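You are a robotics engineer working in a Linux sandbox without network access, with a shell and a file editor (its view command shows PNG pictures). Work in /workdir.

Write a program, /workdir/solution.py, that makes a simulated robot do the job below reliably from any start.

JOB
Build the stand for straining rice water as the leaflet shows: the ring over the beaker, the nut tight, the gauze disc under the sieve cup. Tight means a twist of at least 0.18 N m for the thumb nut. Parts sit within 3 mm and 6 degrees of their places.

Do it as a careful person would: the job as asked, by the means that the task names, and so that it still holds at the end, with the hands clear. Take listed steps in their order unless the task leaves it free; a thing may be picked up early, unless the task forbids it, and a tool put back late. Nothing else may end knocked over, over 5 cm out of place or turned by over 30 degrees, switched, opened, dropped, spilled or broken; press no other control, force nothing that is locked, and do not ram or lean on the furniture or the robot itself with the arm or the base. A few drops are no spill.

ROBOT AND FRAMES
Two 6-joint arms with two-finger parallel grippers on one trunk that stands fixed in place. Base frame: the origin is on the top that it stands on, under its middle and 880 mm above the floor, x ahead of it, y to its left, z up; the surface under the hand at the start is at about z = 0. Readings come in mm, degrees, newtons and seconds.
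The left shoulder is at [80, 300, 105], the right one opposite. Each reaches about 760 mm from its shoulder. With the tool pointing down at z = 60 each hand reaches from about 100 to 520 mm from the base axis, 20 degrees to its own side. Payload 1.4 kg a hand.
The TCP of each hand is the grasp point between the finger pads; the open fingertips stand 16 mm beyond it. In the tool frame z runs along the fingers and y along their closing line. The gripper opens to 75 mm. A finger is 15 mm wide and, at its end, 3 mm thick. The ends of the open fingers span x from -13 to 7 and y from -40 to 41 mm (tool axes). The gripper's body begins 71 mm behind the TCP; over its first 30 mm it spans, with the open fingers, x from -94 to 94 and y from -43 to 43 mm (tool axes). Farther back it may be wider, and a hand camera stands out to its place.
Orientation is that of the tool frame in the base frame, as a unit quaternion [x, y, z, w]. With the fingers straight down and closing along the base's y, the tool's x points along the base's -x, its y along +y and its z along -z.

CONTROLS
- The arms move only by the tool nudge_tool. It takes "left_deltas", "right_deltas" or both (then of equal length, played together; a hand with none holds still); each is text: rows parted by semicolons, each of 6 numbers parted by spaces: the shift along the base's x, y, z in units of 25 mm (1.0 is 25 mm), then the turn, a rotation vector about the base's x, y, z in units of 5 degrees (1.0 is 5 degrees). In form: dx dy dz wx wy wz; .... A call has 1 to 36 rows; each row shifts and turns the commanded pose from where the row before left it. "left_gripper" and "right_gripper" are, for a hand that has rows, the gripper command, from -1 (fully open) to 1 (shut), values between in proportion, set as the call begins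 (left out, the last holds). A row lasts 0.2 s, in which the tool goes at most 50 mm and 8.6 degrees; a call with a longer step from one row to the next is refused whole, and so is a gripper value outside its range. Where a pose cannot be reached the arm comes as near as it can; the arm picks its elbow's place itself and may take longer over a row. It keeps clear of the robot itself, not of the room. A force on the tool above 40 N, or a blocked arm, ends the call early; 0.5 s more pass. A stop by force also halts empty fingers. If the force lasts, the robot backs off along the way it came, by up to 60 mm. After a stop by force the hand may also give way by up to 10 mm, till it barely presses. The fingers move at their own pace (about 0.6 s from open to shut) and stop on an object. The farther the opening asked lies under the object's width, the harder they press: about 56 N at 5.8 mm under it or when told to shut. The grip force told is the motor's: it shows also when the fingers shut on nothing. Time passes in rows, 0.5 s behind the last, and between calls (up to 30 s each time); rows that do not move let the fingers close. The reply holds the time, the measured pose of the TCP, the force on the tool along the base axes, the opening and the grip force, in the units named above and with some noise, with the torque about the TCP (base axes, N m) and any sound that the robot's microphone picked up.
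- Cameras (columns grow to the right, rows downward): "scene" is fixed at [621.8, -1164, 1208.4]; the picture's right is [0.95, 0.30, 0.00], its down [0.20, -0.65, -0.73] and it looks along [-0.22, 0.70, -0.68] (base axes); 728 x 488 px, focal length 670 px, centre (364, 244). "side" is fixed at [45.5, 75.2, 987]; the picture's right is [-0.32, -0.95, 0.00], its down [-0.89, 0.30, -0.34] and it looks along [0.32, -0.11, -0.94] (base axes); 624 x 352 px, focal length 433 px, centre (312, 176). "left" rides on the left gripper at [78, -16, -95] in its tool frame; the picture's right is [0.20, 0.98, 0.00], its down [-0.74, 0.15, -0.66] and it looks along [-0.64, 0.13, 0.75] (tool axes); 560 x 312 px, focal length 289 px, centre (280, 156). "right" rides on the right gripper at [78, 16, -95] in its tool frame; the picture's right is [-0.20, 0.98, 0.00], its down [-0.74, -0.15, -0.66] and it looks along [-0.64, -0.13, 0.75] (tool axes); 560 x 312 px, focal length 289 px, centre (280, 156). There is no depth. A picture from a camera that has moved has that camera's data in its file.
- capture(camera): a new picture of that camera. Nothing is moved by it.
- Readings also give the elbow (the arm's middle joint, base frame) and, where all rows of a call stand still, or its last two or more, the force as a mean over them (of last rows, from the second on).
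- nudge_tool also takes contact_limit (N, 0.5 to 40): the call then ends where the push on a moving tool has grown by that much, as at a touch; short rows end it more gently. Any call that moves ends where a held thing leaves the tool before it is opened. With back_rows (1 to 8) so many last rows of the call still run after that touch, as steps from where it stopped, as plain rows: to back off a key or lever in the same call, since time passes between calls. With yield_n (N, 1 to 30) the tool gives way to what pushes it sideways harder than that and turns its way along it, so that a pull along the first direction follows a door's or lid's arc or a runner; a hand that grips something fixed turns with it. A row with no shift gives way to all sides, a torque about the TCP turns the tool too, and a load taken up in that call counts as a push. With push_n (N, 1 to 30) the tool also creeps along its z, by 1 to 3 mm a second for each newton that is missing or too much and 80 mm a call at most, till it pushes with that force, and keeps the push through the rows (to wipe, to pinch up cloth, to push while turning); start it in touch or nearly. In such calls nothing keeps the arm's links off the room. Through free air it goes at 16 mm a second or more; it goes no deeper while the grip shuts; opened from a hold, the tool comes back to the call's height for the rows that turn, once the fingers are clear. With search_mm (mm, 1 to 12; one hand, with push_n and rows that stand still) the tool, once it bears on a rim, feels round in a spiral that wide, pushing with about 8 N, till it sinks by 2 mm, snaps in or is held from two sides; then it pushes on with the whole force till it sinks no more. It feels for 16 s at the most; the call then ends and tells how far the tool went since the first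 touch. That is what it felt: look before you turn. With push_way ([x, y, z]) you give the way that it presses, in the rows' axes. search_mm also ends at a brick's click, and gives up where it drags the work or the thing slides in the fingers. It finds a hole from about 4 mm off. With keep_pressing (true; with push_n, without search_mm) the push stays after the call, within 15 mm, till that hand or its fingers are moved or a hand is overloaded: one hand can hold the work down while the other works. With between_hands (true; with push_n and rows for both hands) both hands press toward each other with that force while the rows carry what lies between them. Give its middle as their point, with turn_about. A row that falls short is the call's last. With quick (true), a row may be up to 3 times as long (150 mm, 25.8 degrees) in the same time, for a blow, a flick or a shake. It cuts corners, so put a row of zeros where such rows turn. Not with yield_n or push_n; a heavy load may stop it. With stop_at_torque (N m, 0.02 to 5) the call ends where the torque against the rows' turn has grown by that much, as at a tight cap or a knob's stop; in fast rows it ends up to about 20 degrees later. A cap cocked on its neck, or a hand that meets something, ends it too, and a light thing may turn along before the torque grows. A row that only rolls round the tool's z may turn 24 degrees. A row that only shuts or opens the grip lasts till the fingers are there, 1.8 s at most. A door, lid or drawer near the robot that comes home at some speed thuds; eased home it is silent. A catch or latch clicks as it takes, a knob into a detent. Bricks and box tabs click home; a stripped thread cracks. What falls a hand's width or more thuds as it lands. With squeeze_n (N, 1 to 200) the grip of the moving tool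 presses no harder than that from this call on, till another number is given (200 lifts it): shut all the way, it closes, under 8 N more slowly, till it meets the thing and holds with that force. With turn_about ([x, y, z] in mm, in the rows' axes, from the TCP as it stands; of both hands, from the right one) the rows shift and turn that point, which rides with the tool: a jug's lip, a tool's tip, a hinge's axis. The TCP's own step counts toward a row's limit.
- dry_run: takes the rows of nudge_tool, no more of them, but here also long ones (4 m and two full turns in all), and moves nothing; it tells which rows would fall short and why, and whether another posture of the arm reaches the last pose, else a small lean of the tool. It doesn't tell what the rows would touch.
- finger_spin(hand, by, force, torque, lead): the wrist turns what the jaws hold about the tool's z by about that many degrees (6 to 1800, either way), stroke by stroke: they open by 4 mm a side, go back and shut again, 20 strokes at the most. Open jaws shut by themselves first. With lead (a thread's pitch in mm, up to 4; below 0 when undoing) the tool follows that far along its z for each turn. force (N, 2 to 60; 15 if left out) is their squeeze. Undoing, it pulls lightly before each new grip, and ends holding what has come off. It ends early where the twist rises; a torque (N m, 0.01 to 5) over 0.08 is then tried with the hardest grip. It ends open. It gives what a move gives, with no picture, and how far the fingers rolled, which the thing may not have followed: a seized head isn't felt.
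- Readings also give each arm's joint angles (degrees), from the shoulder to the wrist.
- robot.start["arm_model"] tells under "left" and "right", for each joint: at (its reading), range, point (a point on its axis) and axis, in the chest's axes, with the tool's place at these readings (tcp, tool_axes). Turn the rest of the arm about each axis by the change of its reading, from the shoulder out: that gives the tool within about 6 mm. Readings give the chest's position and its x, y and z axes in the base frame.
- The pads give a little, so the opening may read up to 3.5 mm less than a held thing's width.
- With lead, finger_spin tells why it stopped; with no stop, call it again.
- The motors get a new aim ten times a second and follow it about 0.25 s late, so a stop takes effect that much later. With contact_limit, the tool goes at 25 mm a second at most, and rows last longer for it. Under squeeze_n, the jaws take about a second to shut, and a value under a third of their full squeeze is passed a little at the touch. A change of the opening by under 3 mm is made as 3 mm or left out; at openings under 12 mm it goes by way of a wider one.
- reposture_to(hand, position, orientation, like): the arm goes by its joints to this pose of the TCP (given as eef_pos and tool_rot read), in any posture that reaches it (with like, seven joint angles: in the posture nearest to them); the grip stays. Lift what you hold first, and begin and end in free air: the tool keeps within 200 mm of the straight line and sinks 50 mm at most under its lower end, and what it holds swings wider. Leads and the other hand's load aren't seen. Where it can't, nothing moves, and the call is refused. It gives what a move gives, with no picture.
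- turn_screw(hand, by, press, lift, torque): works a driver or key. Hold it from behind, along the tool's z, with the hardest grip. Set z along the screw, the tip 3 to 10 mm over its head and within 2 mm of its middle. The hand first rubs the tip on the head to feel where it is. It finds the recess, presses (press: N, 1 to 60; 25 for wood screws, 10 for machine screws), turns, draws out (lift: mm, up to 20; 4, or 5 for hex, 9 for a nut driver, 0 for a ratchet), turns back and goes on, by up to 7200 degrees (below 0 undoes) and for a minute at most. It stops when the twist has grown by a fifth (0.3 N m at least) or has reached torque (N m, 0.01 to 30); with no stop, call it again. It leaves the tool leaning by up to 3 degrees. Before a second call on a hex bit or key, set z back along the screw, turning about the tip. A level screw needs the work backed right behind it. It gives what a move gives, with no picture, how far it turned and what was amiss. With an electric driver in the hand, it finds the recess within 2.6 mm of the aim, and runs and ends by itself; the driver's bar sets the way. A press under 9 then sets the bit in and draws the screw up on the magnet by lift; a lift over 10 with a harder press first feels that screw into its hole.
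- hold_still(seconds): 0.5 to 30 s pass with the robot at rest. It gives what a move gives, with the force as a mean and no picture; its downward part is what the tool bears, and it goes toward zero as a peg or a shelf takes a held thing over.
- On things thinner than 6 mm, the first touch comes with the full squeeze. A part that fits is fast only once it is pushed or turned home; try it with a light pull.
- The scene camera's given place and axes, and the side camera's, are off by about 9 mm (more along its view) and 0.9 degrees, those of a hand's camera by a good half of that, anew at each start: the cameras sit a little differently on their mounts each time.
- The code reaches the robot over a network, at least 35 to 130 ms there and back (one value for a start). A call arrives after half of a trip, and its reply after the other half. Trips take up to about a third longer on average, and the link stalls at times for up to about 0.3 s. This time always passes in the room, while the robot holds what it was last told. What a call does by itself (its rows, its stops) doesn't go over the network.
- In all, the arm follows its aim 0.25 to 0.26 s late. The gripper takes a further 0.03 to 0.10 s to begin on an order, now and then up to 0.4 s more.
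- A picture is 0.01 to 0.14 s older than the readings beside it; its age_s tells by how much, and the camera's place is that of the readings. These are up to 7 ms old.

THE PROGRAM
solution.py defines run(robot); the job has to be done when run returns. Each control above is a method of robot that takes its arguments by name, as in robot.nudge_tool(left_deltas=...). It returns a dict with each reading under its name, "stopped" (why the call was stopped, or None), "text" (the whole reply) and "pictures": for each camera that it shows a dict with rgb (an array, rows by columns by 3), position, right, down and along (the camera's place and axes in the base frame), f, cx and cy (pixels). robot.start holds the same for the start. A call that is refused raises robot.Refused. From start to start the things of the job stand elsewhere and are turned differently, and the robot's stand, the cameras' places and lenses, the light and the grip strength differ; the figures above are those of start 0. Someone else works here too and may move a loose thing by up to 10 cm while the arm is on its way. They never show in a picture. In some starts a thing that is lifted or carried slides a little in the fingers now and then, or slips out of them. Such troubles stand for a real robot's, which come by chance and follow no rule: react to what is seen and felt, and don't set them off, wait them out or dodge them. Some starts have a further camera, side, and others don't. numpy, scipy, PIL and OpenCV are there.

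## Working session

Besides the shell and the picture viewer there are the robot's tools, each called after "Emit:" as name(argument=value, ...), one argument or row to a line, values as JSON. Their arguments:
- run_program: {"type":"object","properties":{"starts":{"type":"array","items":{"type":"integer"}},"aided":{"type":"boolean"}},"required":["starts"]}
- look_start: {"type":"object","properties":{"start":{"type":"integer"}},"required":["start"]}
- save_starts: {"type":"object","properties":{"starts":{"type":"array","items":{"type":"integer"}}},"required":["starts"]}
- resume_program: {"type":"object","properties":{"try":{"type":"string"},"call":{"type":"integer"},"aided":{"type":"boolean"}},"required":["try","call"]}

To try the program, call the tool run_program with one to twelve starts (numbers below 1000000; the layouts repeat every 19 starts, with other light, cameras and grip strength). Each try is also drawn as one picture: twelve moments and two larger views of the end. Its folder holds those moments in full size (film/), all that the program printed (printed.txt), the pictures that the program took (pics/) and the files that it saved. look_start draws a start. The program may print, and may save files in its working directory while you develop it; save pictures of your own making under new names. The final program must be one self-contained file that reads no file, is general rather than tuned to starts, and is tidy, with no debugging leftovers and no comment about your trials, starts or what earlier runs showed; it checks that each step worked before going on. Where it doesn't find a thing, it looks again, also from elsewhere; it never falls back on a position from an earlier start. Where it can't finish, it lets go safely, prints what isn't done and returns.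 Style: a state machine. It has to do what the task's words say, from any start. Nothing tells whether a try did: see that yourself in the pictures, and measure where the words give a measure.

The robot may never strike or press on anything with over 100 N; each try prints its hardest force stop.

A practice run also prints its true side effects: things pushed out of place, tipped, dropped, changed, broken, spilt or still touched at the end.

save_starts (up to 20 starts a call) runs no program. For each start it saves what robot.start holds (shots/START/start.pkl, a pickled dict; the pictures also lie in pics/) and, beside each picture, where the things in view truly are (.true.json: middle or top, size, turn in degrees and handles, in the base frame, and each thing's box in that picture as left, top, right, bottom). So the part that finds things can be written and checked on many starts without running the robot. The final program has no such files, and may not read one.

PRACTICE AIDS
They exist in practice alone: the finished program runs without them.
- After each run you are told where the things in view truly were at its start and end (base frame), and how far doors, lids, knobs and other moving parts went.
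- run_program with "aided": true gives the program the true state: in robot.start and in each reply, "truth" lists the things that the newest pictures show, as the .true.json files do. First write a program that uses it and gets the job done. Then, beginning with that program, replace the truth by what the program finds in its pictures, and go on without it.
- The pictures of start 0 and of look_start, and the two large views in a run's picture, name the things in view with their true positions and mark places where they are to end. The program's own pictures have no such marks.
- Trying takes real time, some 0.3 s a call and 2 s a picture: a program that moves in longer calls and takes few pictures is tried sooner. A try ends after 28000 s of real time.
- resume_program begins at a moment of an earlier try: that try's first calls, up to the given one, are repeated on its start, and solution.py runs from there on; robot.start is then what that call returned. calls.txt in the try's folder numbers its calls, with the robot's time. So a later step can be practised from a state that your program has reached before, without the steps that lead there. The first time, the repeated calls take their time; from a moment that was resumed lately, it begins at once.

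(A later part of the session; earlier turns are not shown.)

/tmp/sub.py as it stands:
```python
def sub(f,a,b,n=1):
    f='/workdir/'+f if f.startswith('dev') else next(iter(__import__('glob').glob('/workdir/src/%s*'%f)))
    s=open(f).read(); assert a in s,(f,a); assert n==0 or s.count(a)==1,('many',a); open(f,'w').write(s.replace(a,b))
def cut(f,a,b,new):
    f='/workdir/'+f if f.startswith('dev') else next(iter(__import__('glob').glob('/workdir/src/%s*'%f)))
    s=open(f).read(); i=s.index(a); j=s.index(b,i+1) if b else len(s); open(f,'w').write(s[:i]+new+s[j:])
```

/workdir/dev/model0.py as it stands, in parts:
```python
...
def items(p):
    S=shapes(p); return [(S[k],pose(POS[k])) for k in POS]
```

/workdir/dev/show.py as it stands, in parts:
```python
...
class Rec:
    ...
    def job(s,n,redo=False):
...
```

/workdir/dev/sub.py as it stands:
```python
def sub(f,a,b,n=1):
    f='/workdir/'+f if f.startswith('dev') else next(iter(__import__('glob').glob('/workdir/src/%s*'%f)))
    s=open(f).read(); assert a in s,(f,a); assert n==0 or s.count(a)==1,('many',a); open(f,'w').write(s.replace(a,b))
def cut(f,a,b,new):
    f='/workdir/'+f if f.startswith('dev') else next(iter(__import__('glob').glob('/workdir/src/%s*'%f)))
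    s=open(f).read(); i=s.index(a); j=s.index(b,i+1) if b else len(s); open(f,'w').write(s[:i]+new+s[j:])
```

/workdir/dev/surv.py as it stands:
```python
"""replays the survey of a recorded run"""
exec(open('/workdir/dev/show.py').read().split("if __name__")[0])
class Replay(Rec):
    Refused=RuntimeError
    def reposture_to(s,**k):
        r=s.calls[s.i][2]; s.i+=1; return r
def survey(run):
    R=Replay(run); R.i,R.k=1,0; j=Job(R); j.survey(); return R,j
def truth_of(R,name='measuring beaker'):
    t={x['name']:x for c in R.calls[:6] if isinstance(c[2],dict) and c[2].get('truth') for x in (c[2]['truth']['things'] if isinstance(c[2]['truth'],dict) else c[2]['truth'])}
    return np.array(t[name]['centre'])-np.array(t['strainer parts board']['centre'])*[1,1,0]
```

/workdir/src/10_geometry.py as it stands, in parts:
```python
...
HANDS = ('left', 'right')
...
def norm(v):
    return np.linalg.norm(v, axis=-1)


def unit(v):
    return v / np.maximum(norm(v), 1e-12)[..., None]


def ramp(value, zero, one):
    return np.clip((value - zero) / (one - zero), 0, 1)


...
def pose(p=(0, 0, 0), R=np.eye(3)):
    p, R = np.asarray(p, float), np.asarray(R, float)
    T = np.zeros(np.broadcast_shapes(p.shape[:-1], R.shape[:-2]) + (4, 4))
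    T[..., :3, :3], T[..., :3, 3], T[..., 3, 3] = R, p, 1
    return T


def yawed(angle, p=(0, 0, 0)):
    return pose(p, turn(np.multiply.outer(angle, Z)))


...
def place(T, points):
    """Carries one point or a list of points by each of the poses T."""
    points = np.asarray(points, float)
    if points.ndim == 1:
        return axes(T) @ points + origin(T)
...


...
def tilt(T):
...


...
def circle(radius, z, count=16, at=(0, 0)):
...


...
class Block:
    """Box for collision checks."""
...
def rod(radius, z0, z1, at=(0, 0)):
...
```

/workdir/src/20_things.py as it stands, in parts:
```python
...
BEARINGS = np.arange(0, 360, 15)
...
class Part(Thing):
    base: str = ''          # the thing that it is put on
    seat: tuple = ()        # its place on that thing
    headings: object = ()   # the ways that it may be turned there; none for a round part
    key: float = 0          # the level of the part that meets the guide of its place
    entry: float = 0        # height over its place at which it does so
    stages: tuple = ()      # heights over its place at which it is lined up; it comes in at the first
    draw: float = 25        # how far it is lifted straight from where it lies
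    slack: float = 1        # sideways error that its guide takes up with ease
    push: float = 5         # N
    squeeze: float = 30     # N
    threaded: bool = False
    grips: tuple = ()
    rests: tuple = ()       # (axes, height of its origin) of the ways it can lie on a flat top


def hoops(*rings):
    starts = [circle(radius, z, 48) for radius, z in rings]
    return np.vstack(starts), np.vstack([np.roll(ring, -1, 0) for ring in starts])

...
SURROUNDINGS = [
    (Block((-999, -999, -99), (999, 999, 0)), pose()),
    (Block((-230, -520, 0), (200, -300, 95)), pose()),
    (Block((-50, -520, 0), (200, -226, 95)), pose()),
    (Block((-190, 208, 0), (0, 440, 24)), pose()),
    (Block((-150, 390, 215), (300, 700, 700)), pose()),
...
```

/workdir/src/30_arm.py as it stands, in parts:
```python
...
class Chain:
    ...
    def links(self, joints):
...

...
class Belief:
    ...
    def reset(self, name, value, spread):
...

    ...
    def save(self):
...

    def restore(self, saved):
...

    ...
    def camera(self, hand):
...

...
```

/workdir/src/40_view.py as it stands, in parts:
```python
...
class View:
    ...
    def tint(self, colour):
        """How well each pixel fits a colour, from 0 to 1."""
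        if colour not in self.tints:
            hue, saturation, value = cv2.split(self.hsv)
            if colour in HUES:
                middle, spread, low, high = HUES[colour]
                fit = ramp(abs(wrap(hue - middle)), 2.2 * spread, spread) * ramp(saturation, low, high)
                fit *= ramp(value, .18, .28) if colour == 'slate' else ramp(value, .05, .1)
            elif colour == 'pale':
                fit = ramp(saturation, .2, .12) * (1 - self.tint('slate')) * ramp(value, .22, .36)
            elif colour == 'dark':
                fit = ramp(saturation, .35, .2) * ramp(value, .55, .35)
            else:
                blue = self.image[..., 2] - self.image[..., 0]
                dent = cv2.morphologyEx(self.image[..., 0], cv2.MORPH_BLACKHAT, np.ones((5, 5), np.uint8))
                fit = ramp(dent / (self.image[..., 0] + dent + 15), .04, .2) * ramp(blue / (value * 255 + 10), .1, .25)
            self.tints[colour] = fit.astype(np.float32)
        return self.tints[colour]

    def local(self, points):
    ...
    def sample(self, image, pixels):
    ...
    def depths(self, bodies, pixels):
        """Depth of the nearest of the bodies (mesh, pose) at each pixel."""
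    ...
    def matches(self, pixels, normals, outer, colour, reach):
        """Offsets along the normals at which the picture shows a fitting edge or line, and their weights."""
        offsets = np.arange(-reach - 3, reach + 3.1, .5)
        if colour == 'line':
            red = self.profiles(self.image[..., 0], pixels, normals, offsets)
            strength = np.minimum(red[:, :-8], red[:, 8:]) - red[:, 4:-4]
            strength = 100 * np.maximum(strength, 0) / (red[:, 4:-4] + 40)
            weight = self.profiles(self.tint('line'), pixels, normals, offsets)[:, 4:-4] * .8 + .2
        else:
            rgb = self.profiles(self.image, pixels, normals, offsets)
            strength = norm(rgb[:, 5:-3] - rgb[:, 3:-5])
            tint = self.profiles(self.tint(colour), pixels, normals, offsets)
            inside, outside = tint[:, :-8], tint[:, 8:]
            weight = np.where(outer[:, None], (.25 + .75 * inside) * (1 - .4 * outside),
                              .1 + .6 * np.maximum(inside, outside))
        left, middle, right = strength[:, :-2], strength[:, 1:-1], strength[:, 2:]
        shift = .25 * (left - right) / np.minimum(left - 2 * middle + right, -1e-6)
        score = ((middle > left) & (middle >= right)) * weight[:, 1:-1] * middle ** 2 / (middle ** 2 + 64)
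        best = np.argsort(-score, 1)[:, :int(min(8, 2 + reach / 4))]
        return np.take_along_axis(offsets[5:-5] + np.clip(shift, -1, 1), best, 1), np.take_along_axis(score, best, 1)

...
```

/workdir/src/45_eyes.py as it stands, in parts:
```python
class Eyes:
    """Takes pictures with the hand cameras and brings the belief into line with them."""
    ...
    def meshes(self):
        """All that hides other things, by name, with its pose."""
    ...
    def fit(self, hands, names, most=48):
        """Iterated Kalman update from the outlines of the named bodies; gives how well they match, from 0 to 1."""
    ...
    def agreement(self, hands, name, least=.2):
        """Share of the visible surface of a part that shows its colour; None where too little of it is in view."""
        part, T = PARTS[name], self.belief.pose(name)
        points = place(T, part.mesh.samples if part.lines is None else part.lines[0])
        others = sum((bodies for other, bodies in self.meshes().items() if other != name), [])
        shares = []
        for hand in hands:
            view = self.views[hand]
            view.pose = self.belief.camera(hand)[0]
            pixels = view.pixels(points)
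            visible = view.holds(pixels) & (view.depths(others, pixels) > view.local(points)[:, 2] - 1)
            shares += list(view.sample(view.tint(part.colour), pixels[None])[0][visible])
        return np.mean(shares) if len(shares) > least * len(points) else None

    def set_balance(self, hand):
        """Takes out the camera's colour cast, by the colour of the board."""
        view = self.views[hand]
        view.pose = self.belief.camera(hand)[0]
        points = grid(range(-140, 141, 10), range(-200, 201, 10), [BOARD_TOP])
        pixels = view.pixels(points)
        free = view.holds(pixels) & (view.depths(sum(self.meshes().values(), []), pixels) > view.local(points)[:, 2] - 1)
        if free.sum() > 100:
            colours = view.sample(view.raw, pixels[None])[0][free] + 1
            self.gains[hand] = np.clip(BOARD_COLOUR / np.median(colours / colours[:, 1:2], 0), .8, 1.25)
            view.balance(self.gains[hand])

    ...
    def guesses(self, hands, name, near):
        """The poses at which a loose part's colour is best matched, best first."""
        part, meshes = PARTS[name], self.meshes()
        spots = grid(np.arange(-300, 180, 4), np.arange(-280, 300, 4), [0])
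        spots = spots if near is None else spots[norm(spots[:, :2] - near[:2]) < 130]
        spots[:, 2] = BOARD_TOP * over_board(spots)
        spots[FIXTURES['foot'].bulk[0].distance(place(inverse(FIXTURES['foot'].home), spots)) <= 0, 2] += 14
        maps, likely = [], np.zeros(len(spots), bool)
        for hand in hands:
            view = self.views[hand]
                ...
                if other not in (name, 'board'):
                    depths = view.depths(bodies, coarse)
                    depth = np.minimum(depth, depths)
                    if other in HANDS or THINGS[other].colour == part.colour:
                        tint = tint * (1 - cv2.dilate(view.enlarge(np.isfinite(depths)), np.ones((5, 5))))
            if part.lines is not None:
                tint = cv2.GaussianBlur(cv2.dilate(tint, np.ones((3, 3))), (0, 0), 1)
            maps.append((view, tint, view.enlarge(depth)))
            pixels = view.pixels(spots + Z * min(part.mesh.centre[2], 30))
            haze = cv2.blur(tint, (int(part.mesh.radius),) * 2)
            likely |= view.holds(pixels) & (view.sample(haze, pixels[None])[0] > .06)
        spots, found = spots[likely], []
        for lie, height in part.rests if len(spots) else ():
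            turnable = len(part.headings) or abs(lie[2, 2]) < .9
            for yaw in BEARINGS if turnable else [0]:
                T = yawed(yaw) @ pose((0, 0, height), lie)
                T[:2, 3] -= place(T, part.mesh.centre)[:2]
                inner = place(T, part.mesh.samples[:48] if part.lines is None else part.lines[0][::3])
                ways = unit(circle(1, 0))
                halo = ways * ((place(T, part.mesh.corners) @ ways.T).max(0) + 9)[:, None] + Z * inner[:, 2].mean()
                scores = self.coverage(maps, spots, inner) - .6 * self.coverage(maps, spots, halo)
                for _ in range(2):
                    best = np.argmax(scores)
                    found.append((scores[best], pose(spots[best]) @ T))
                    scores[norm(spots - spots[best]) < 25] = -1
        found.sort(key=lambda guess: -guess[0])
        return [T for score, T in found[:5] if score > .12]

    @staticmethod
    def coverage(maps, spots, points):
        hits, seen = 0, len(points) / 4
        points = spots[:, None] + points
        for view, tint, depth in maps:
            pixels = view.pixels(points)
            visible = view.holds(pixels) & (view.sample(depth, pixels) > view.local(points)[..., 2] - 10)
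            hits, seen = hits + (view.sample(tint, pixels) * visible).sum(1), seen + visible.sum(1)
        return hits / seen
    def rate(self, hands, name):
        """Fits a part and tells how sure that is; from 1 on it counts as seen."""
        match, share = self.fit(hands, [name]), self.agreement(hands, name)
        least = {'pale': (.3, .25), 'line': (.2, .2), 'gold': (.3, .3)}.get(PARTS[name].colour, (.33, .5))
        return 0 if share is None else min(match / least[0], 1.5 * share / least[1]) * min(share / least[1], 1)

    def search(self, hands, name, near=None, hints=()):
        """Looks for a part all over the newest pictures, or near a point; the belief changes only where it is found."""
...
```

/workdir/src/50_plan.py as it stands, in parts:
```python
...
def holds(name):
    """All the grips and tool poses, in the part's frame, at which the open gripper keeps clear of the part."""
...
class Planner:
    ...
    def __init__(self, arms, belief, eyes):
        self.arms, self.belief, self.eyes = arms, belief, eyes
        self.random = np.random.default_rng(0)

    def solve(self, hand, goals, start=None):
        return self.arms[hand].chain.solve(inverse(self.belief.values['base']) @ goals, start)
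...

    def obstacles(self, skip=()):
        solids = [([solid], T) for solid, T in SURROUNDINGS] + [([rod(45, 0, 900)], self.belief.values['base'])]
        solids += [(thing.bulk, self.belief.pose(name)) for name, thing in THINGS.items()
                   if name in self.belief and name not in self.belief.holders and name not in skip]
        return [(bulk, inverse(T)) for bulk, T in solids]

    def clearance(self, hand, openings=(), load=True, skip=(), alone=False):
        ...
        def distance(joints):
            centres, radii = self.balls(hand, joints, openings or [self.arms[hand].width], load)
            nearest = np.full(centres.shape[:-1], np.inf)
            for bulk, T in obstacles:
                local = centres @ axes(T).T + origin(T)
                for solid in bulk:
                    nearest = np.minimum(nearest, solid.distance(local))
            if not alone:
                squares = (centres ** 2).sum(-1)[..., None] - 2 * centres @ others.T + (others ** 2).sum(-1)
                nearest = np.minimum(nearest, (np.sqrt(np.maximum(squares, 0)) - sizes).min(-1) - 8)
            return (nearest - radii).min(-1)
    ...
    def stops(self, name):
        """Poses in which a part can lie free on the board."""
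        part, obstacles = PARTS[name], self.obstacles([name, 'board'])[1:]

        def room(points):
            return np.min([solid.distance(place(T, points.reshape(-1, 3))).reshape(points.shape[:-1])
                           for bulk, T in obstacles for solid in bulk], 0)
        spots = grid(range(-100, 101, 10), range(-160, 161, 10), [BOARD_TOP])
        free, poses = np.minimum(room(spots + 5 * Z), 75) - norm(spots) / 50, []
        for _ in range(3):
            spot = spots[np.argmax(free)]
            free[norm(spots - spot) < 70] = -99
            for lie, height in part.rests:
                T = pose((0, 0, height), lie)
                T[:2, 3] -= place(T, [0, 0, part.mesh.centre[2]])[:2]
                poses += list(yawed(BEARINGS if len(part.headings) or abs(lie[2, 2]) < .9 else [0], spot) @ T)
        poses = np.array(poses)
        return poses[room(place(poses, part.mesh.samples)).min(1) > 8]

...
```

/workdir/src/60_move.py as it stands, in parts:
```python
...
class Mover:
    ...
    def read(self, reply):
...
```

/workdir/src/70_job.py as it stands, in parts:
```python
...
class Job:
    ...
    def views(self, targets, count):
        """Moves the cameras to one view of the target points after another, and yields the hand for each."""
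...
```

View /workdir/v/a.png

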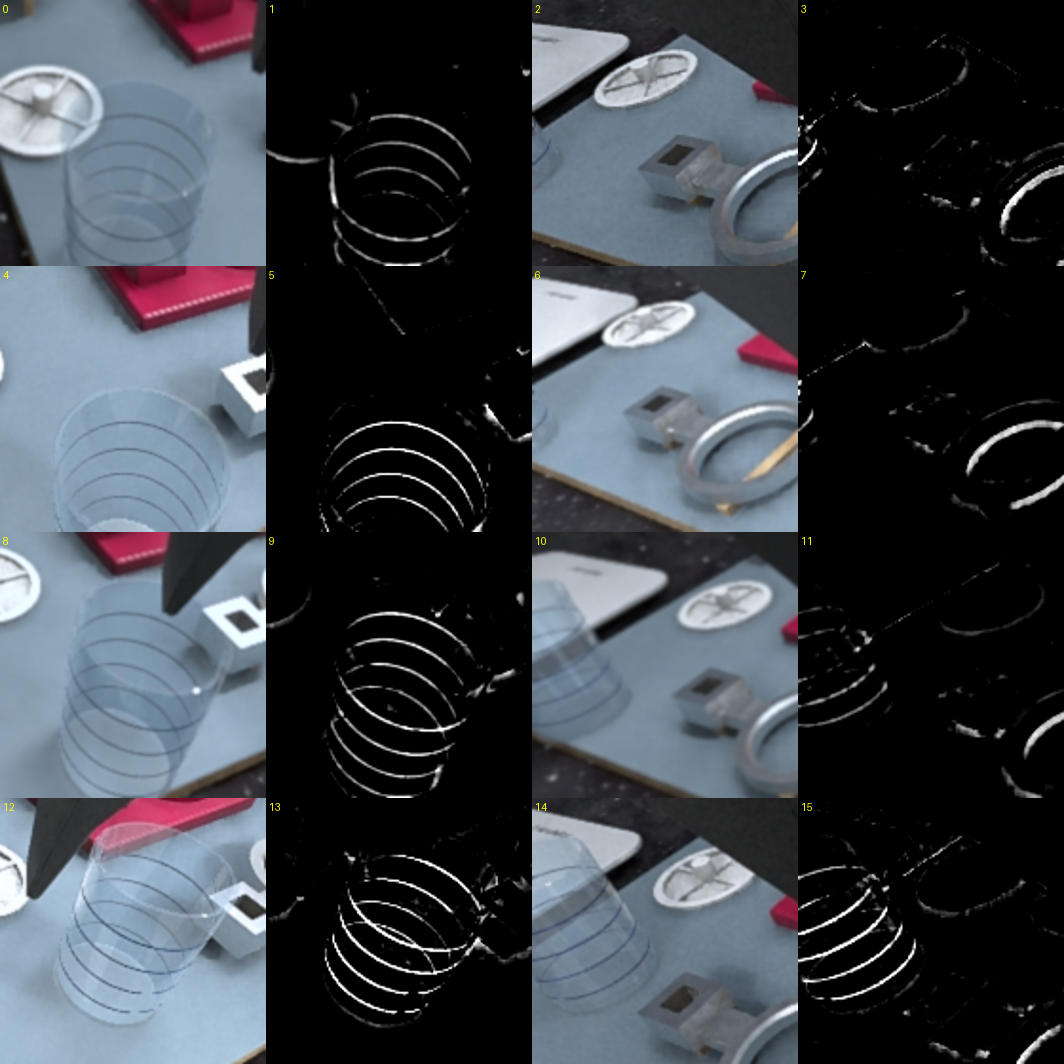

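```bash
cd /workdir && python3 - <<'E'
exec(open('/workdir/dev/sub.py').read())
sub('40',"ramp(dent / (self.image[..., 0] + dent + 15), .04, .2)","ramp(dent / (self.image[..., 0] + dent + 15), .025, .11)")
sub('40',"strength = 100 * np.maximum(strength, 0)","strength = 200 * np.maximum(strength, 0)")
cut('45','''        points = place(T, part.mesh.samples if part.lines is None else part.lines[0])
''','    def set_balance','''        points = place(T, part.mesh.samples if part.lines is None else part.lines[0])
        others = sum((bodies for other, bodies in self.meshes().items() if other != name), [])
        shares = []
        for hand in hands:
            view = self.views[hand]
            view.pose = self.belief.camera(hand)[0]
            pixels, tint = view.pixels(points), view.tint(part.colour)
            visible = view.holds(pixels) & (view.depths(others, pixels) > view.local(points)[:, 2] - 1)
            share = view.sample(tint, pixels[None])[0]
            if part.lines is not None:
                share -= view.sample(tint, view.pixels(points + np.outer([-5, 5], T[:3, 2])[:, None])).mean(0)
            shares += list(share[visible])
        return np.mean(shares) if len(shares) > least * len(points) else None

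''')
sub('45','''            pixels = view.pixels(spots + Z * min(part.mesh.centre[2], 30))
            haze = cv2.blur(tint, (int(part.mesh.radius),) * 2)
            likely |= view.holds(pixels) & (view.sample(haze, pixels[None])[0] > .06)
''','''            pixels = view.pixels(spots + np.outer([min(part.mesh.centre[2], 20), part.mesh.centre[2] * 1.6], Z)[:, None])
            haze = cv2.blur(tint, (int(part.mesh.radius),) * 2)
            likely |= (view.holds(pixels, -15) & (view.sample(haze, pixels) > .06)).any(0)
''')
E
cat > dev/beak.py <<'E'
exec(open('/workdir/dev/surv.py').read())
import time
old=Eyes.rate
def rate(s,hands,name):
    if name!='beaker': return old(s,hands,name)
    m=s.fit(hands,[name]); a=s.agreement(hands,name); T=s.belief.pose(name); TR.append((m,a or 0,place(T,(0,0,42.5)),tilt(T))); return 0
def test(j,hands,c,label):
    TR.clear(); Eyes.rate=rate; t=time.time(); j.eyes.search(hands,'beaker'); t=time.time()-t
    good=[x for x in TR if norm(x[2]-c)<3.5]; bad=[x for x in TR if norm(x[2]-c)>=3.5]
    j.belief.reset('beaker',pose(c-42.5*Z),[1,1,.4,.4,.4,8]); TR.clear(); rate(j.eyes,hands,'beaker'); Eyes.rate=old
    f=lambda L:'%.2f/%.2f'%max((x[:2] for x in L),key=lambda x:x[1]) if L else '   -     '
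    if TR[0][1] or bad: print(label,'true',f(TR),'found',f(good),'false',f(bad),'%.1fs'%t)
TR=[]
for r in sys.argv[1:]:
    R,j=survey(r); c=truth_of(R); sv=j.belief.save()
    for hs in (HANDS,['left'],['right']): j.belief.restore(sv); test(j,hs,c,r+' survey '+hs[0][0]+str(len(hs)))
    for n in R.snaps[:26:2]:
        t=n['truth'].get('measuring beaker')
        if t['tilt']>3: continue
        c=np.array(t['centre'])-np.array(n['truth']['strainer parts board']['centre'])*[1,1,0]
        if n['holders'].get('beaker') or c[2]>60: continue
        test(R.job(n),n['hands'],c,r+' %d'%n['call'])
E
python3 dev/beak.py 019_start1 019_start5 019_start0 019_start2 013_start25
```

```text
019_start1 survey l2 true 0.36/0.39 found 0.36/0.39 false 0.11/0.13 1.4s
019_start1 survey l1 true 0.35/0.39 found 0.35/0.38 false 0.16/0.12 0.6s
019_start1 survey r1 true 0.00/0.00 found    -      false 0.08/0.04 0.8s
019_start1 26 true 0.51/0.36 found 0.51/0.36 false 0.06/0.08 1.8s
019_start1 41 true 0.51/0.36 found    -      false 0.08/0.09 1.4s
019_start5 survey l2 true 0.65/0.69 found 0.64/0.69 false 0.21/0.17 1.6s
019_start5 survey l1 true 0.66/0.71 found 0.28/0.16 false 0.31/0.23 0.9s
019_start5 survey r1 true 0.00/0.00 found    -      false 0.08/0.03 0.7s
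019_start5 27 true 0.38/0.29 found 0.38/0.30 false 0.28/0.19 1.4s
019_start5 43 true 0.38/0.29 found 0.38/0.30 false 0.29/0.19 1.3s
019_start0 survey l2 true 0.43/0.46 found 0.43/0.46 false 0.16/0.11 1.7s
019_start0 survey l1 true 0.53/0.55 found 0.52/0.54 false 0.26/0.19 0.7s
019_start0 survey r1 true 0.29/0.32 found    -      false 0.13/0.09 0.9s
019_start0 25 true 0.25/0.20 found    -      false 0.04/0.05 1.2s
019_start0 41 true 0.24/0.19 found    -      false 0.04/0.05 1.1s
019_start0 48 true 0.51/0.53 found 0.51/0.51 false 0.31/0.26 0.6s
019_start2 survey l2 true 0.59/0.54 found 0.59/0.54 false 0.17/0.07 1.8s
019_start2 survey l1 true 0.60/0.55 found 0.59/0.54 false 0.29/0.15 0.8s
019_start2 survey r1 true 0.59/0.54 found 0.59/0.54 false 0.21/0.11 0.9s
019_start2 24 true 0.00/0.00 found    -      false 0.08/0.00 0.4s
019_start2 28 true 0.00/0.00 found    -      false 0.08/0.07 0.5s
019_start2 37 true 0.55/0.46 found 0.55/0.46 false 0.10/0.07 2.1s
019_start2 53 true 0.53/0.45 found    -      false 0.14/0.10 1.8s
019_start2 63 true 0.33/0.29 found 0.33/0.29 false 0.08/0.06 0.8s
019_start2 69 true 0.67/0.64 found 0.66/0.62 false 0.23/0.17 0.8s
013_start25 survey l2 true 0.52/0.50 found 0.51/0.50 false 0.21/0.15 1.8s
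013_start25 survey l1 true 0.54/0.57 found 0.53/0.56 false 0.27/0.19 0.8s
013_start25 survey r1 true 0.51/0.35 found 0.61/0.51 false 0.23/0.15 0.7s
013_start25 24 true 0.52/0.41 found 0.52/0.41 false 0.15/0.14 1.3s
013_start25 38 true 0.53/0.40 found 0.53/0.40 false 0.14/0.13 1.5s
013_start25 45 true 0.60/0.60 found 0.59/0.59 false 0.09/0.16 0.7s
```

```bash
cd /workdir && python3 - <<'E'
exec(open('/workdir/dev/sub.py').read())
cut('45','        spots, found = spots[likely], []','    @staticmethod','''        spots, guesses = spots[likely], []
        for lie, height in part.rests if len(spots) else ():
            found = []
            for yaw in BEARINGS if part.turnable(lie) else [0]:
                T = yawed(yaw) @ pose((0, 0, height), lie)
                T[:2, 3] -= place(T, part.mesh.centre)[:2]
                inner = place(T, part.mesh.samples[:48] if part.lines is None else part.lines[0][::3])
                ways = unit(circle(1, 0))
                halo = ways * ((place(T, part.mesh.corners) @ ways.T).max(0) + 9)[:, None] + Z * inner[:, 2].mean()
                scores = self.coverage(maps, spots, inner) - .6 * self.coverage(maps, spots, halo)
                for _ in range(1 if part.turnable(lie) else 4):
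                    best = np.argmax(scores)
                    found.append((scores[best], pose(spots[best]) @ T))
                    scores[norm(spots - spots[best]) < (25 if part.lines is None else 7)] = -1
            found.sort(key=lambda guess: -guess[0])
            guesses += [T for score, T in found[:4] if score > max(.1, found[0][0] / 2)]
        return guesses

''')
sub('45','"""The poses at which a loose part\'s colour is best matched, best first."""','"""For each way that a loose part can lie, the poses at which its colour is best matched."""')
sub('45',"'line': (.2, .2)","'line': (.28, .25)")
sub('20','''    rests: tuple = ()       # (axes, height of its origin) of the ways it can lie on a flat top
''','''    rests: tuple = ()       # (axes, height of its origin) of the ways it can lie on a flat top

    def turnable(self, lie):
        """Whether it matters how the part is turned when it lies so."""
        return len(self.headings) > 0 or abs(lie[2, 2]) < .9
''')
sub('50',"BEARINGS if len(part.headings) or abs(lie[2, 2]) < .9 else [0]","BEARINGS if part.turnable(lie) else [0]")
# own arm
sub('50','''            if not alone:
''','''            nearest[..., 10:] = np.minimum(nearest[..., 10:], self.from_own_arm(hand, joints, centres[..., 10:, :]))
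            if not alone:
''')
sub('50','''    def obstacles(self, skip=()):
        solids = [([solid], T) for solid, T in SURROUNDINGS] + [([rod(45, 0, 900)], self.belief.values['base'])]
''','''    def from_own_arm(self, hand, joints, points):
        """How far points keep from the upper arm and the shoulder's stand."""
        chain, base = self.arms[hand].chain, self.belief.values['base']
        shoulder, elbow = np.moveaxis(place(base @ chain.links(joints)[..., 1, :, :], chain.points[1:3]), -2, 0)
        offsets, bone = points - shoulder[..., None, :], (elbow - shoulder)[..., None, :]
        shares = np.clip((offsets * bone).sum(-1) / (bone ** 2).sum(-1), 0, 1)
        stand = rod(55, 0, 130, place(base, chain.points[0])[:2])
        return np.minimum(norm(offsets - shares[..., None] * bone) - 44, stand.distance(points))

    def obstacles(self, skip=()):
        solids = [([solid], T) for solid, T in SURROUNDINGS] + [([rod(45, 0, 900)], self.belief.values['base'])]
        solids.append(([Block((-290, -290, -99), (190, 290, self.unknown))], pose()))
''')
sub('50','''        self.random = np.random.default_rng(0)
''','''        self.random = np.random.default_rng(0)
        self.unknown = 0        # height up to which a part that isn't found yet may stand anywhere
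''')
sub('50',"self.obstacles([name, 'board'])[1:]","self.obstacles([name, 'board'])")
sub('20',"    (Block((-999, -999, -99), (999, 999, 0)), pose()),\n","    (Block((-999, -999, -99), (999, 999, 0)), pose()),\n")
E
grep -n "def room" -B3 -A14 src/50*; python3 dev/beak.py 019_start1 019_start5 019_start0 | grep -v "true 0.00"; echo; ./L 019_start2 0 70 190 | grep -v "jaws\|trim\|search [^p]"
```

```text
158-        """Poses in which a part can lie free on the board."""
159-        part, obstacles = PARTS[name], self.obstacles([name, 'board'])
160-
161:        def room(points):
162-            return np.min([solid.distance(place(T, points.reshape(-1, 3))).reshape(points.shape[:-1])
163-                           for bulk, T in obstacles for solid in bulk], 0)
164-        spots = grid(range(-100, 101, 10), range(-160, 161, 10), [BOARD_TOP])
165-        free, poses = np.minimum(room(spots + 5 * Z), 75) - norm(spots) / 50, []
166-        for _ in range(3):
167-            spot = spots[np.argmax(free)]
168-            free[norm(spots - spot) < 70] = -99
169-            for lie, height in part.rests:
170-                T = pose((0, 0, height), lie)
171-                T[:2, 3] -= place(T, [0, 0, part.mesh.centre[2]])[:2]
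172-                poses += list(yawed(BEARINGS if part.turnable(lie) else [0], spot) @ T)
173-        poses = np.array(poses)
174-        return poses[room(place(poses, part.mesh.samples)).min(1) > 8]
175-
019_start1 survey l2 true 0.36/0.39 found 0.36/0.39 false 0.11/0.13 1.3s
019_start1 survey l1 true 0.35/0.39 found 0.35/0.38 false 0.19/0.22 0.7s
019_start1 26 true 0.51/0.36 found 0.51/0.36 false 0.59/0.46 1.9s
019_start1 41 true 0.51/0.36 found 0.50/0.36 false 0.56/0.59 1.5s
019_start5 survey l2 true 0.65/0.69 found 0.64/0.69 false 0.20/0.17 2.0s
019_start5 survey l1 true 0.66/0.71 found 0.65/0.71 false 0.31/0.23 1.1s
019_start5 27 true 0.38/0.29 found 0.38/0.30 false 0.28/0.19 1.8s
019_start5 43 true 0.38/0.29 found 0.38/0.30 false 0.29/0.19 1.8s
019_start0 survey l2 true 0.43/0.47 found 0.43/0.46 false 0.22/0.20 1.9s
019_start0 survey l1 true 0.53/0.55 found 0.52/0.55 false 0.30/0.28 0.8s
019_start0 survey r1 true 0.29/0.32 found 0.29/0.32 false 0.15/0.12 1.1s
019_start0 25 true 0.25/0.20 found 0.24/0.20 false 0.15/0.12 1.3s
019_start0 41 true 0.24/0.19 found    -      false 0.25/0.19 1.2s
019_start0 48 true 0.51/0.53 found 0.51/0.51 false 0.31/0.26 0.7s

 0 == survey ['post'] t=0.0
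 4 search post True [117.9 39.8 12.1 -0.1 0 0.2] TRUE [118 40 91] t0 y-90.0 err [-0.2 -0.1 0.1] t0 | post=0.65(2.0) post=0.53(1.6) post=0.43(1.3) post=0.44(1.3) post=0.43(1.3) post=0.55(1.7)
 4 == choose ['post'] t=2.5
 4 plan right pitch 30 bearing 0 > 0 
 4 == approach ['post'] t=2.5
 4 route l 2 to [-102 355 200] [-2 -27 107 81 83 -21]
 5 route r 3 to [107 40 150] [40 34 55 66 109 35]
 7 look r post True at [117.7 39.6 12.1 0.2 -0.1 -1.5] TRUE [118 40 91] t0 y-90.0 err [-0.4 -0.7 0.1] t0 | post=0.45(1.4)
 7 == grasp ['post'] t=21.1
 10 line r off [-1.3 -0.8 -3 -0.2 0.5 0.2] F [3.6 3.1 1] w 56.1
 11 look r post True at [117.6 39.8 12.2 0.1 -0.3 -1.8] TRUE [118 40 91] t0 y-90.0 err [-0.8 -0.4 0.2] t0 | fix=0.68 nut=0.61(2.0) post=0.46(1.4)
 12 line r off [-2.2 0.1 -2.1 0.1 0.5 -0.1] F [1.6 1.9 1.6] w 56.1
 18 == lift ['post'] t=35.2
 19 line r off [1 0.9 -1.8 -0.1 -0.1 0.1] F [-3.4 -2.8 -2] w 21.4
 20 look r post True misfit [98.8 -5.8 23.2 0 -0.6 -2.3] slip [1.6 -0.4 -0.5 0.7 -0.1 0.5] TRUE [119 41 129] t0 y-91.0 err [-1.1 -0.8 -0.8] t1 | fix=0.90 nut=0.64(2.1) post=0.45(1.4)
 20 == carry ['post'] t=37.6
 20 plan right pitch 30 bearing -2 > 1 
 20 route r 3 to [21 46 192] [49 22 64 73 111 43]
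 21 == recover ['post'] t=40.9
 22 look r post True misfit [-1.6 0.8 62.3 -0.4 0.5 0.4] slip [-0.1 0.1 0 0 -0.1 0.1] TRUE [20 48 167] t1 y-88.0 err [-0.9 -0.7 0.3] t1 | fix=0.57 nut=0.63(2.1) post=0.50(1.5)
 22 == lift ['post'] t=40.9
 23 line r off [1 1.4 -4.3 -0.6 0.4 0] F [-1.5 -2.5 -2.8] w 21.4
 24 look r post True misfit [-1.3 1.4 62 -0.9 0.8 0.3] slip [-0.2 0.1 0 0 -0.2 0.1] TRUE [21 49 167] t2 y-88.0 err [-1.1 -0.3 0] t1 | fix=0.55 nut=0.65(2.2) cone=0.46(1.4) post=0.51(1.5)
 24 == carry ['post'] t=44.0
 24 plan right pitch 30 bearing 1 > 1 
 24 route r 2 to [21 46 192] [49 22 64 73 111 43]
 25 == recover ['post'] t=45.7
 26 look r post True misfit [-0.6 -2 61.6 -0.6 0.4 -0.1] slip [0 0.1 0 0 0 0] TRUE [22 45 166] t1 y-89.0 err [-2.1 -0.2 0.6] t1 | fix=0.58 nut=0.60(2.0) post=0.50(1.5)
 26 == lift ['post'] t=45.7
 27 line r off [0.8 0.3 0.4 0.1 0 -0.1] F [-2.8 -1.7 -3.2] w 21.4
 28 look r post True misfit [0 -1.7 66.5 -0.5 0.4 -0.2] slip [-0.1 0.1 0 -0.1 0 0.1] TRUE [22 45 171] t1 y-89.0 err [-1.4 0 0.5] t1 | fix=0.59 nut=0.58(1.9) post=0.48(1.4)
 28 == carry ['post'] t=48.8
 28 plan right pitch 30 bearing 1 > 1 
 28 route r 2 to [21 46 192] [49 22 64 73 111 43]
 29 route l 4 to [45 182 152] [19 17 80 80 55 -85]
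 31 == align ['post'] t=61.4
 33 look lr post True misfit [-0.6 0.1 70.3 0.5 -0.2 0] slip [-0.4 0 0.3 -0.1 0.1 0] TRUE [20 45 175] t1 y-89.0 err [-0.9 0.5 0.3] t0 | fix=0.51 fix=0.54 beak=0.46(2.3) ring=0.50(1.7) nut=0.
 34 line r off [-2.1 0.4 4.4 0.6 -0.4 0.2] F [1 1.2 0.6] w 21.4
 38 look lr post True misfit [0.3 0.3 47.9 -0.2 0.2 0] slip [-0.4 0 0.5 -0.1 0.3 0] TRUE [21 46 153] t0 y-89.0 err [-0.5 0.6 -0.1] t0 | fix=0.49 fix=0.63 beak=0.46(2.3) ring=0.50(1.7) nut=0.
 38 == insert ['post'] t=67.2
 45 dip/press ((9.88076146011285), 8) [-0.8 0.5 37 -1.3 1 0.1]
 46 line r off [-2.2 -1 14.2 1 -0.9 0.1] F [-0.5 1.8 7.7] w 21.1
 48 dip/press (8,) [-0.1 0.1 37.4 1.2 -0.9 -0.1]
 50 look lr post True misfit [0.1 0.1 37.6 1.2 -1 -0.1] slip [-0.4 0.2 0.5 -0.1 0.2 0.1] TRUE [19 44 142] t2 y-89.0 err [-0.3 0.4 0.6] t2 | fix=0.50 fix=0.64 beak=0.46(2.3) ring=0.51(1.7) nu
 52 dip/press (12.0, 2.5) [-3.2 0.3 21.5 0.7 0.2 -0.6]
 54 look lr post True misfit [-2.3 0.1 20.9 1 0.2 -1.5] slip [-0.6 0.6 1.1 -0.1 0.2 0.9] TRUE [19 45 126] t2 y-90.0 err [-1.1 -0.2 -0.1] t1 | fix=0.47 fix=0.62 beak=0.44(2.2) ring=0.50(1.7) 
 54 == release ['post'] t=84.7
 56 line r off [1.5 0.3 -0.8 0 -0.4 0] F [-1.5 -1.9 -1.6] w 56.1
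 58 == check ['post'] t=90.5
 60 look lr post True at [18.1 45.9 47 0.3 0.2 -6.8] TRUE [20 46 105] t0 y-90.0 err [-1.6 -0.6 21] t0 | fix=0.48 fix=0.66 beak=0.46(2.3) ring=0.51(1.7) nut=0.57(1.9) cone=0.51(1.6) cup=0.57(
 60 == recover ['post'] t=90.5
 60 == choose ['post'] t=90.5
 60 plan right pitch 30 bearing 83 > 90 
 60 == approach ['post'] t=90.5
 60 route l 3 to [-103 354 200] [-2 -27 107 81 83 -21]
 61 route r 3 to [17 34 185] [39 18 71 68 69 -40]
 63 search post False [18.1 45.8 47 0.3 0.2 -6.8] TRUE [20 46 105] t0 y-90.0 err [-1.6 -0.6 21] t0 | post=0.18(0.5) post=0.33(1.0) post=0.16(0.5) post=0.15(0.5) post=0.15(0.5) post=0.15(0.5)
 63 look r post False at [18.1 45.8 47 0.3 0.2 -6.8] TRUE [20 46 105] t0 y-90.0 err [-1.6 -0.6 21] t0 | 
 63 == seek ['post'] t=103.4
 63 route r 2 to [-108 -246 200] [-2 -27 107 81 83 -21]
 64 route l 2 to [-64 167 149] [37 -19 119 48 77 -19]
 66 look l None None | cone=0.67(2.0) cup=0.63(1.9)
 66 search post True [20.2 46.1 26.2 0.4 0.3 0] TRUE [20 46 105] t0 y-90.0 err [0.7 -0.4 0.2] t1 | post=0.21(0.6) post=0.31(1.0) post=0.30(0.9) post=0.22(0.7) post=0.18(0.6) post=0.00(0.0)
 66 == choose ['post'] t=112.7
 66 DONE post [0.8 0.2 0.5 0] TRUE [20 46 105] t0 y-90.0 err [0.7 -0.4 0.2] t1
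 66 == advance ['post'] t=112.7
 66 route l 2 to [-102 353 200] [-2 -27 107 81 83 -21]
 67 == choose ['beaker'] t=118.4
 67 plan left pitch 20 bearing -46 > -45 
 67 == approach ['beaker'] t=118.4
 67 route l 3 to [-99 141 116] [50 -8 114 54 91 5]
 69 look l beaker True at [-93.1 134.3 12.3 -0.3 -0.1 -1] TRUE [-93 134 55] t0 y61.0 err [-0.2 0.5 -0.2] t0 | fix=0.54 ring=0.45(1.5) nut=0.65(2.2) disc=0.55(1.8) beak=0.53(2.7)
 69 == grasp ['beaker'] t=124.4
```

```bash
cd /workdir && ./L 019_start0 650 790 150 | grep -v "jaws\|route" | head -50; echo; ./L 019_start2 398 425 170 | grep -v "jaws\|route\|trim"
```

```text
650 look lr cup True at [22.4 -28.4 185.8 0.3 0.6 -88.9] TRUE [22 -51 203] t1 y-88.0 err [0.8 0.4 -0.5] t1 | fix=0.48 fix=0.52 cup=0.59(1.8)
650 DONE cup [2.1 0 0.9 1.1] TRUE [22 -51 203] t1 y-88.0 err [0.8 0.4 -0.5] t1
650 == advance ['cup'] t=1088.3
652 == choose ['lid'] t=1099.7
652 plan left pitch 40 bearing -74 > -44 
652 == approach ['lid'] t=1099.7
654 look l lid True at [-151.9 -144.3 12.1 -0.5 -20.1 -0.4] TRUE [-158 -144 26] t19 y78.0 err [0.8 -0.1 0.7] t20 | fix=0.80 lid=0.47(1.4)
654 == grasp ['lid'] t=1107.9
657 line l off [0 0.7 -1.6 0.1 0.3 0.3] F [-1.4 2.9 -0.4] w 41.0
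657 trim True 0 [0 0.8 -1.6 0.1 0.3 0.3]
658 look l lid True at [-152.3 -144.1 12.1 -0.5 -19.2 -1.1] TRUE [-158 -144 26] t19 y78.0 err [0.6 0.1 0.7] t19 | fix=0.56 lid=0.45(1.4)
659 line l off [-1.7 -1.1 -1.1 0.1 -0.2 0] F [-0.8 2.9 0.2] w 41.0
660 trim True 1 [0.6 -0.6 -0.4 0 -0.6 0.4]
661 == lift ['lid'] t=1116.9
662 line l off [0.4 1.6 -5.1 0.4 0.1 0.1] F [0 -0.3 -1.6] w 16.4
663 look l lid True misfit [-176 -113.8 -181.1 4.3 -18.4 -32.1] slip [-0.2 -0.3 -1.2 0.8 -0.2 -0.4] TRUE [-159 -142 45] t19 y78.0 err [0.4 -0.3 1.3] t
663 == carry ['lid'] t=1118.9
663 plan left pitch 40 bearing -75 > -44 
666 == align ['lid'] t=1133.0
668 look rl lid True misfit [-2.9 -2.1 26.9 0.2 0.3 -0.2] slip [0.1 -0.1 0.1 -0.1 0.2 -0.1] TRUE [19 -31 255] t2 y109.0 err [0.7 0.3 -0.1] t1 | fix=0.
669 line l off [-1.3 2.4 -5 0.7 0.6 0.1] F [2.3 -3.9 3] w 16.4
677 trim False 8 [-0.8 1.2 -2.6 -1.8 -1.7 0.1]
679 look rl lid True misfit [-0.1 1.8 9.6 -1.5 -1.7 0.4] slip [0.2 -0.1 0.3 -0.3 0.3 -0.1] TRUE [20 -26 237] t1 y109.0 err [1.5 0 0.7] t2 | fix=0.47 f
687 trim False 8 [-0.3 0.3 -4.3 -2.2 -2.1 -0.7]
689 look rl lid True misfit [-1 1.6 7.8 -2.2 -2 -0.4] slip [0.2 0 0.2 -0.5 0.3 -0.3] TRUE [18 -26 236] t2 y108.0 err [2.3 0.1 -0.2] t3 | fix=0.48 fix=
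697 trim False 8 [0.2 0 -2.1 -3 -2.6 -0.7]
699 look rl lid True misfit [-1 0.5 9.7 -3 -2.6 -0.7] slip [0.2 0 0.2 -0.4 0.3 -0.3] TRUE [18 -27 238] t3 y108.0 err [2.1 0.4 -0.3] t4 | fix=0.48 fix=
707 trim False 8 [0.9 0.7 -1.9 -3.2 -3 -0.4]
709 look rl lid True misfit [-0.3 1 10.2 -3.2 -2.9 -0.5] slip [0.1 0 0.3 -0.4 0.3 -0.3] TRUE [19 -27 238] t3 y108.0 err [1.6 1.1 0.3] t4 | fix=0.47 fi
717 trim False 8 [-0.5 0.8 -2.6 -3.7 -4 -0.4]
719 look rl lid True misfit [-1.2 1.4 9.9 -3.6 -4 -0.2] slip [0.2 0 0.3 -0.6 0.5 -0.4] TRUE [19 -24 237] t4 y109.0 err [0.4 -1.3 1] t5 | fix=0.47 fix=
727 trim False 8 [-0.5 -1 -5.1 -4.2 -4.1 -0.4]
729 look rl lid True misfit [-1.8 0.3 6.2 -4.3 -4 -0.2] slip [0.2 0 0.1 -0.5 0.4 -0.5] TRUE [18 -25 234] t5 y109.0 err [0.8 -1.2 0.3] t6 | fix=0.47 fi
737 trim False 8 [0.6 -1.2 -1.4 -3.4 -3.3 -0.7]
739 look rl lid True misfit [0.7 0.6 10.9 -3.2 -3.2 -0.3] slip [0.2 0 0.2 -0.7 0.6 -0.6] TRUE [19 -27 239] t4 y108.0 err [2.2 0.7 0] t4 | fix=0.47 fix
747 trim False 8 [0.4 0.2 -2.3 -3.4 -2.6 -0.3]
749 look rl lid True misfit [-0.9 0.6 9.7 -3.4 -2.6 -0.1] slip [0.2 0 0.2 -0.8 0.6 -0.8] TRUE [18 -27 238] t3 y108.0 err [1.8 0.9 -0.1] t4 | fix=0.46 
757 trim False 8 [-0.5 -0.2 -3.4 -3 -2.9 -0.8]
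759 look rl lid True misfit [-0.7 1.1 8.6 -3.1 -2.9 -0.6] slip [0.2 0 0.2 -0.9 0.5 -0.9] TRUE [18 -26 237] t3 y108.0 err [1.8 0.2 -0.2] t4 | fix=0.47 
767 trim False 8 [0.4 -0.7 -3.4 -3.8 -2.9 -0.4]
767 == insert ['lid'] t=1232.7
770 dip/press ((5.6301298149071215), 4) [0.3 -0.5 1.6 -3.2 -2.3 -0.4]
772 dip/press (4,) [1.3 -1.4 0.3 -3.4 -2.4 -0.3]
774 look rl lid True misfit [-0.3 0.6 0.7 0.5 0.3 -0.6] slip [1.8 0.4 -1.3 -1.6 4.7 -0.2] TRUE [19 -28 229] t1 y108.0 err [2 0.7 -0.4] t1 | fix=0.48 f
774 == release ['lid'] t=1237.8
776 line l off [1.8 -2.3 -3.3 -0.1 0.2 0] F [-1.7 2.2 -2.1] w 40.6
778 == check ['lid'] t=1243.7
780 look rl lid True at [21.2 -27 213.1 0.7 -1 30.8] TRUE [19 -28 229] t1 y108.0 err [2 0.7 -0.4] t1 | fix=0.49 fix=0.51 lid=0.62(1.9)
780 DONE lid [0.7 0.7 0.3 0] TRUE [19 -28 229] t1 y108.0 err [2 0.7 -0.4] t1
780 == advance ['lid'] t=1243.7

398 look r disc True at [-3.8 155.4 12.2 0.3 -0.1 0.2] TRUE [-3 155 21] t0 y-90.0 err [-0.8 0.4 0.2] t0 | fix=0.54 disc=0.54(1.8)
399 line r off [-1.6 0.3 -0.1 0.1 0.2 0.1] F [-1.2 -0.3 0.8] w 30.4
401 == lift ['disc'] t=769.5
402 line r off [1.7 0.6 1.7 0.2 0 -0.1] F [-0.2 0.1 -2.4] w 10.8
403 look r disc True misfit [-21.2 184.7 -125.7 -1 1 0.2] slip [-1.8 0.1 -0.8 -0.6 1.3 0.1] TRUE [-2 156 47] t0 y-90.0 err [0.2 0.3 1.2] t1 | fix=0.52 disc=0.54(1.8)
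403 == carry ['disc'] t=771.5
403 plan right pitch 31 bearing 45 > 45 
404 STOPPED stopped in row 9 (right hand): the held thing left the tool; the commanded pose is now the measured one
405 == recover ['disc'] t=776.4
407 line r off [1.4 1.3 0.6 0 -0.4 0.7] F [0.3 -0.1 -1.2] w 30.1
409 == choose ['disc'] t=781.7
409 == seek ['disc'] t=781.7
412 look l None None | fix=0.51
412 search disc True [-44.5 194.8 11.9 0.1 0.1 1.5] TRUE [-46 195 21] t0 y-87.0 err [1.5 -0.2 -0.1] t0 | disc=0.00(0.0) disc=0.64(2.1) disc=0.20(0.7)
412 == choose ['disc'] t=792.7
412 plan right pitch 30 bearing 91 > 45 
412 == approach ['disc'] t=792.7
415 look r disc True at [-46 195.8 12.4 0.3 0.1 1.4] TRUE [-46 195 21] t0 y-87.0 err [0 0.7 0.4] t0 | fix=0.81 disc=0.61(2.0)
415 == grasp ['disc'] t=809.3
418 line r off [-1.3 -0.1 -0.4 0.1 0.1 0] F [-0.8 0.6 1.7] w 30.1
419 look r disc True at [-46.3 195.9 12.5 0.3 0.1 1] TRUE [-46 195 21] t0 y-87.0 err [-0.3 0.9 0.5] t0 | fix=0.92 disc=0.55(1.8)
420 line r off [0.9 -1.7 -0.6 0 -0.3 -0.3] F [0.2 0.2 1.3] w 30.1
422 == lift ['disc'] t=820.0
423 line r off [-1.7 1.5 4.6 0.6 -0.3 0.3] F [0.6 -0.6 -1.2] w 10.8
424 look r disc True misfit [-69.5 227 -121.7 -1 0.3 46.2] slip [-1.5 -0.2 -0.8 -0.2 1.7 0.2] TRUE [-51 198 51] t1 y-86.0 err [0.7 0.5 1.1] t1 | fix=0.90 disc=0.44(1.5)
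424 == carry ['disc'] t=821.9
424 plan right pitch 32 bearing 91 > 45 
```

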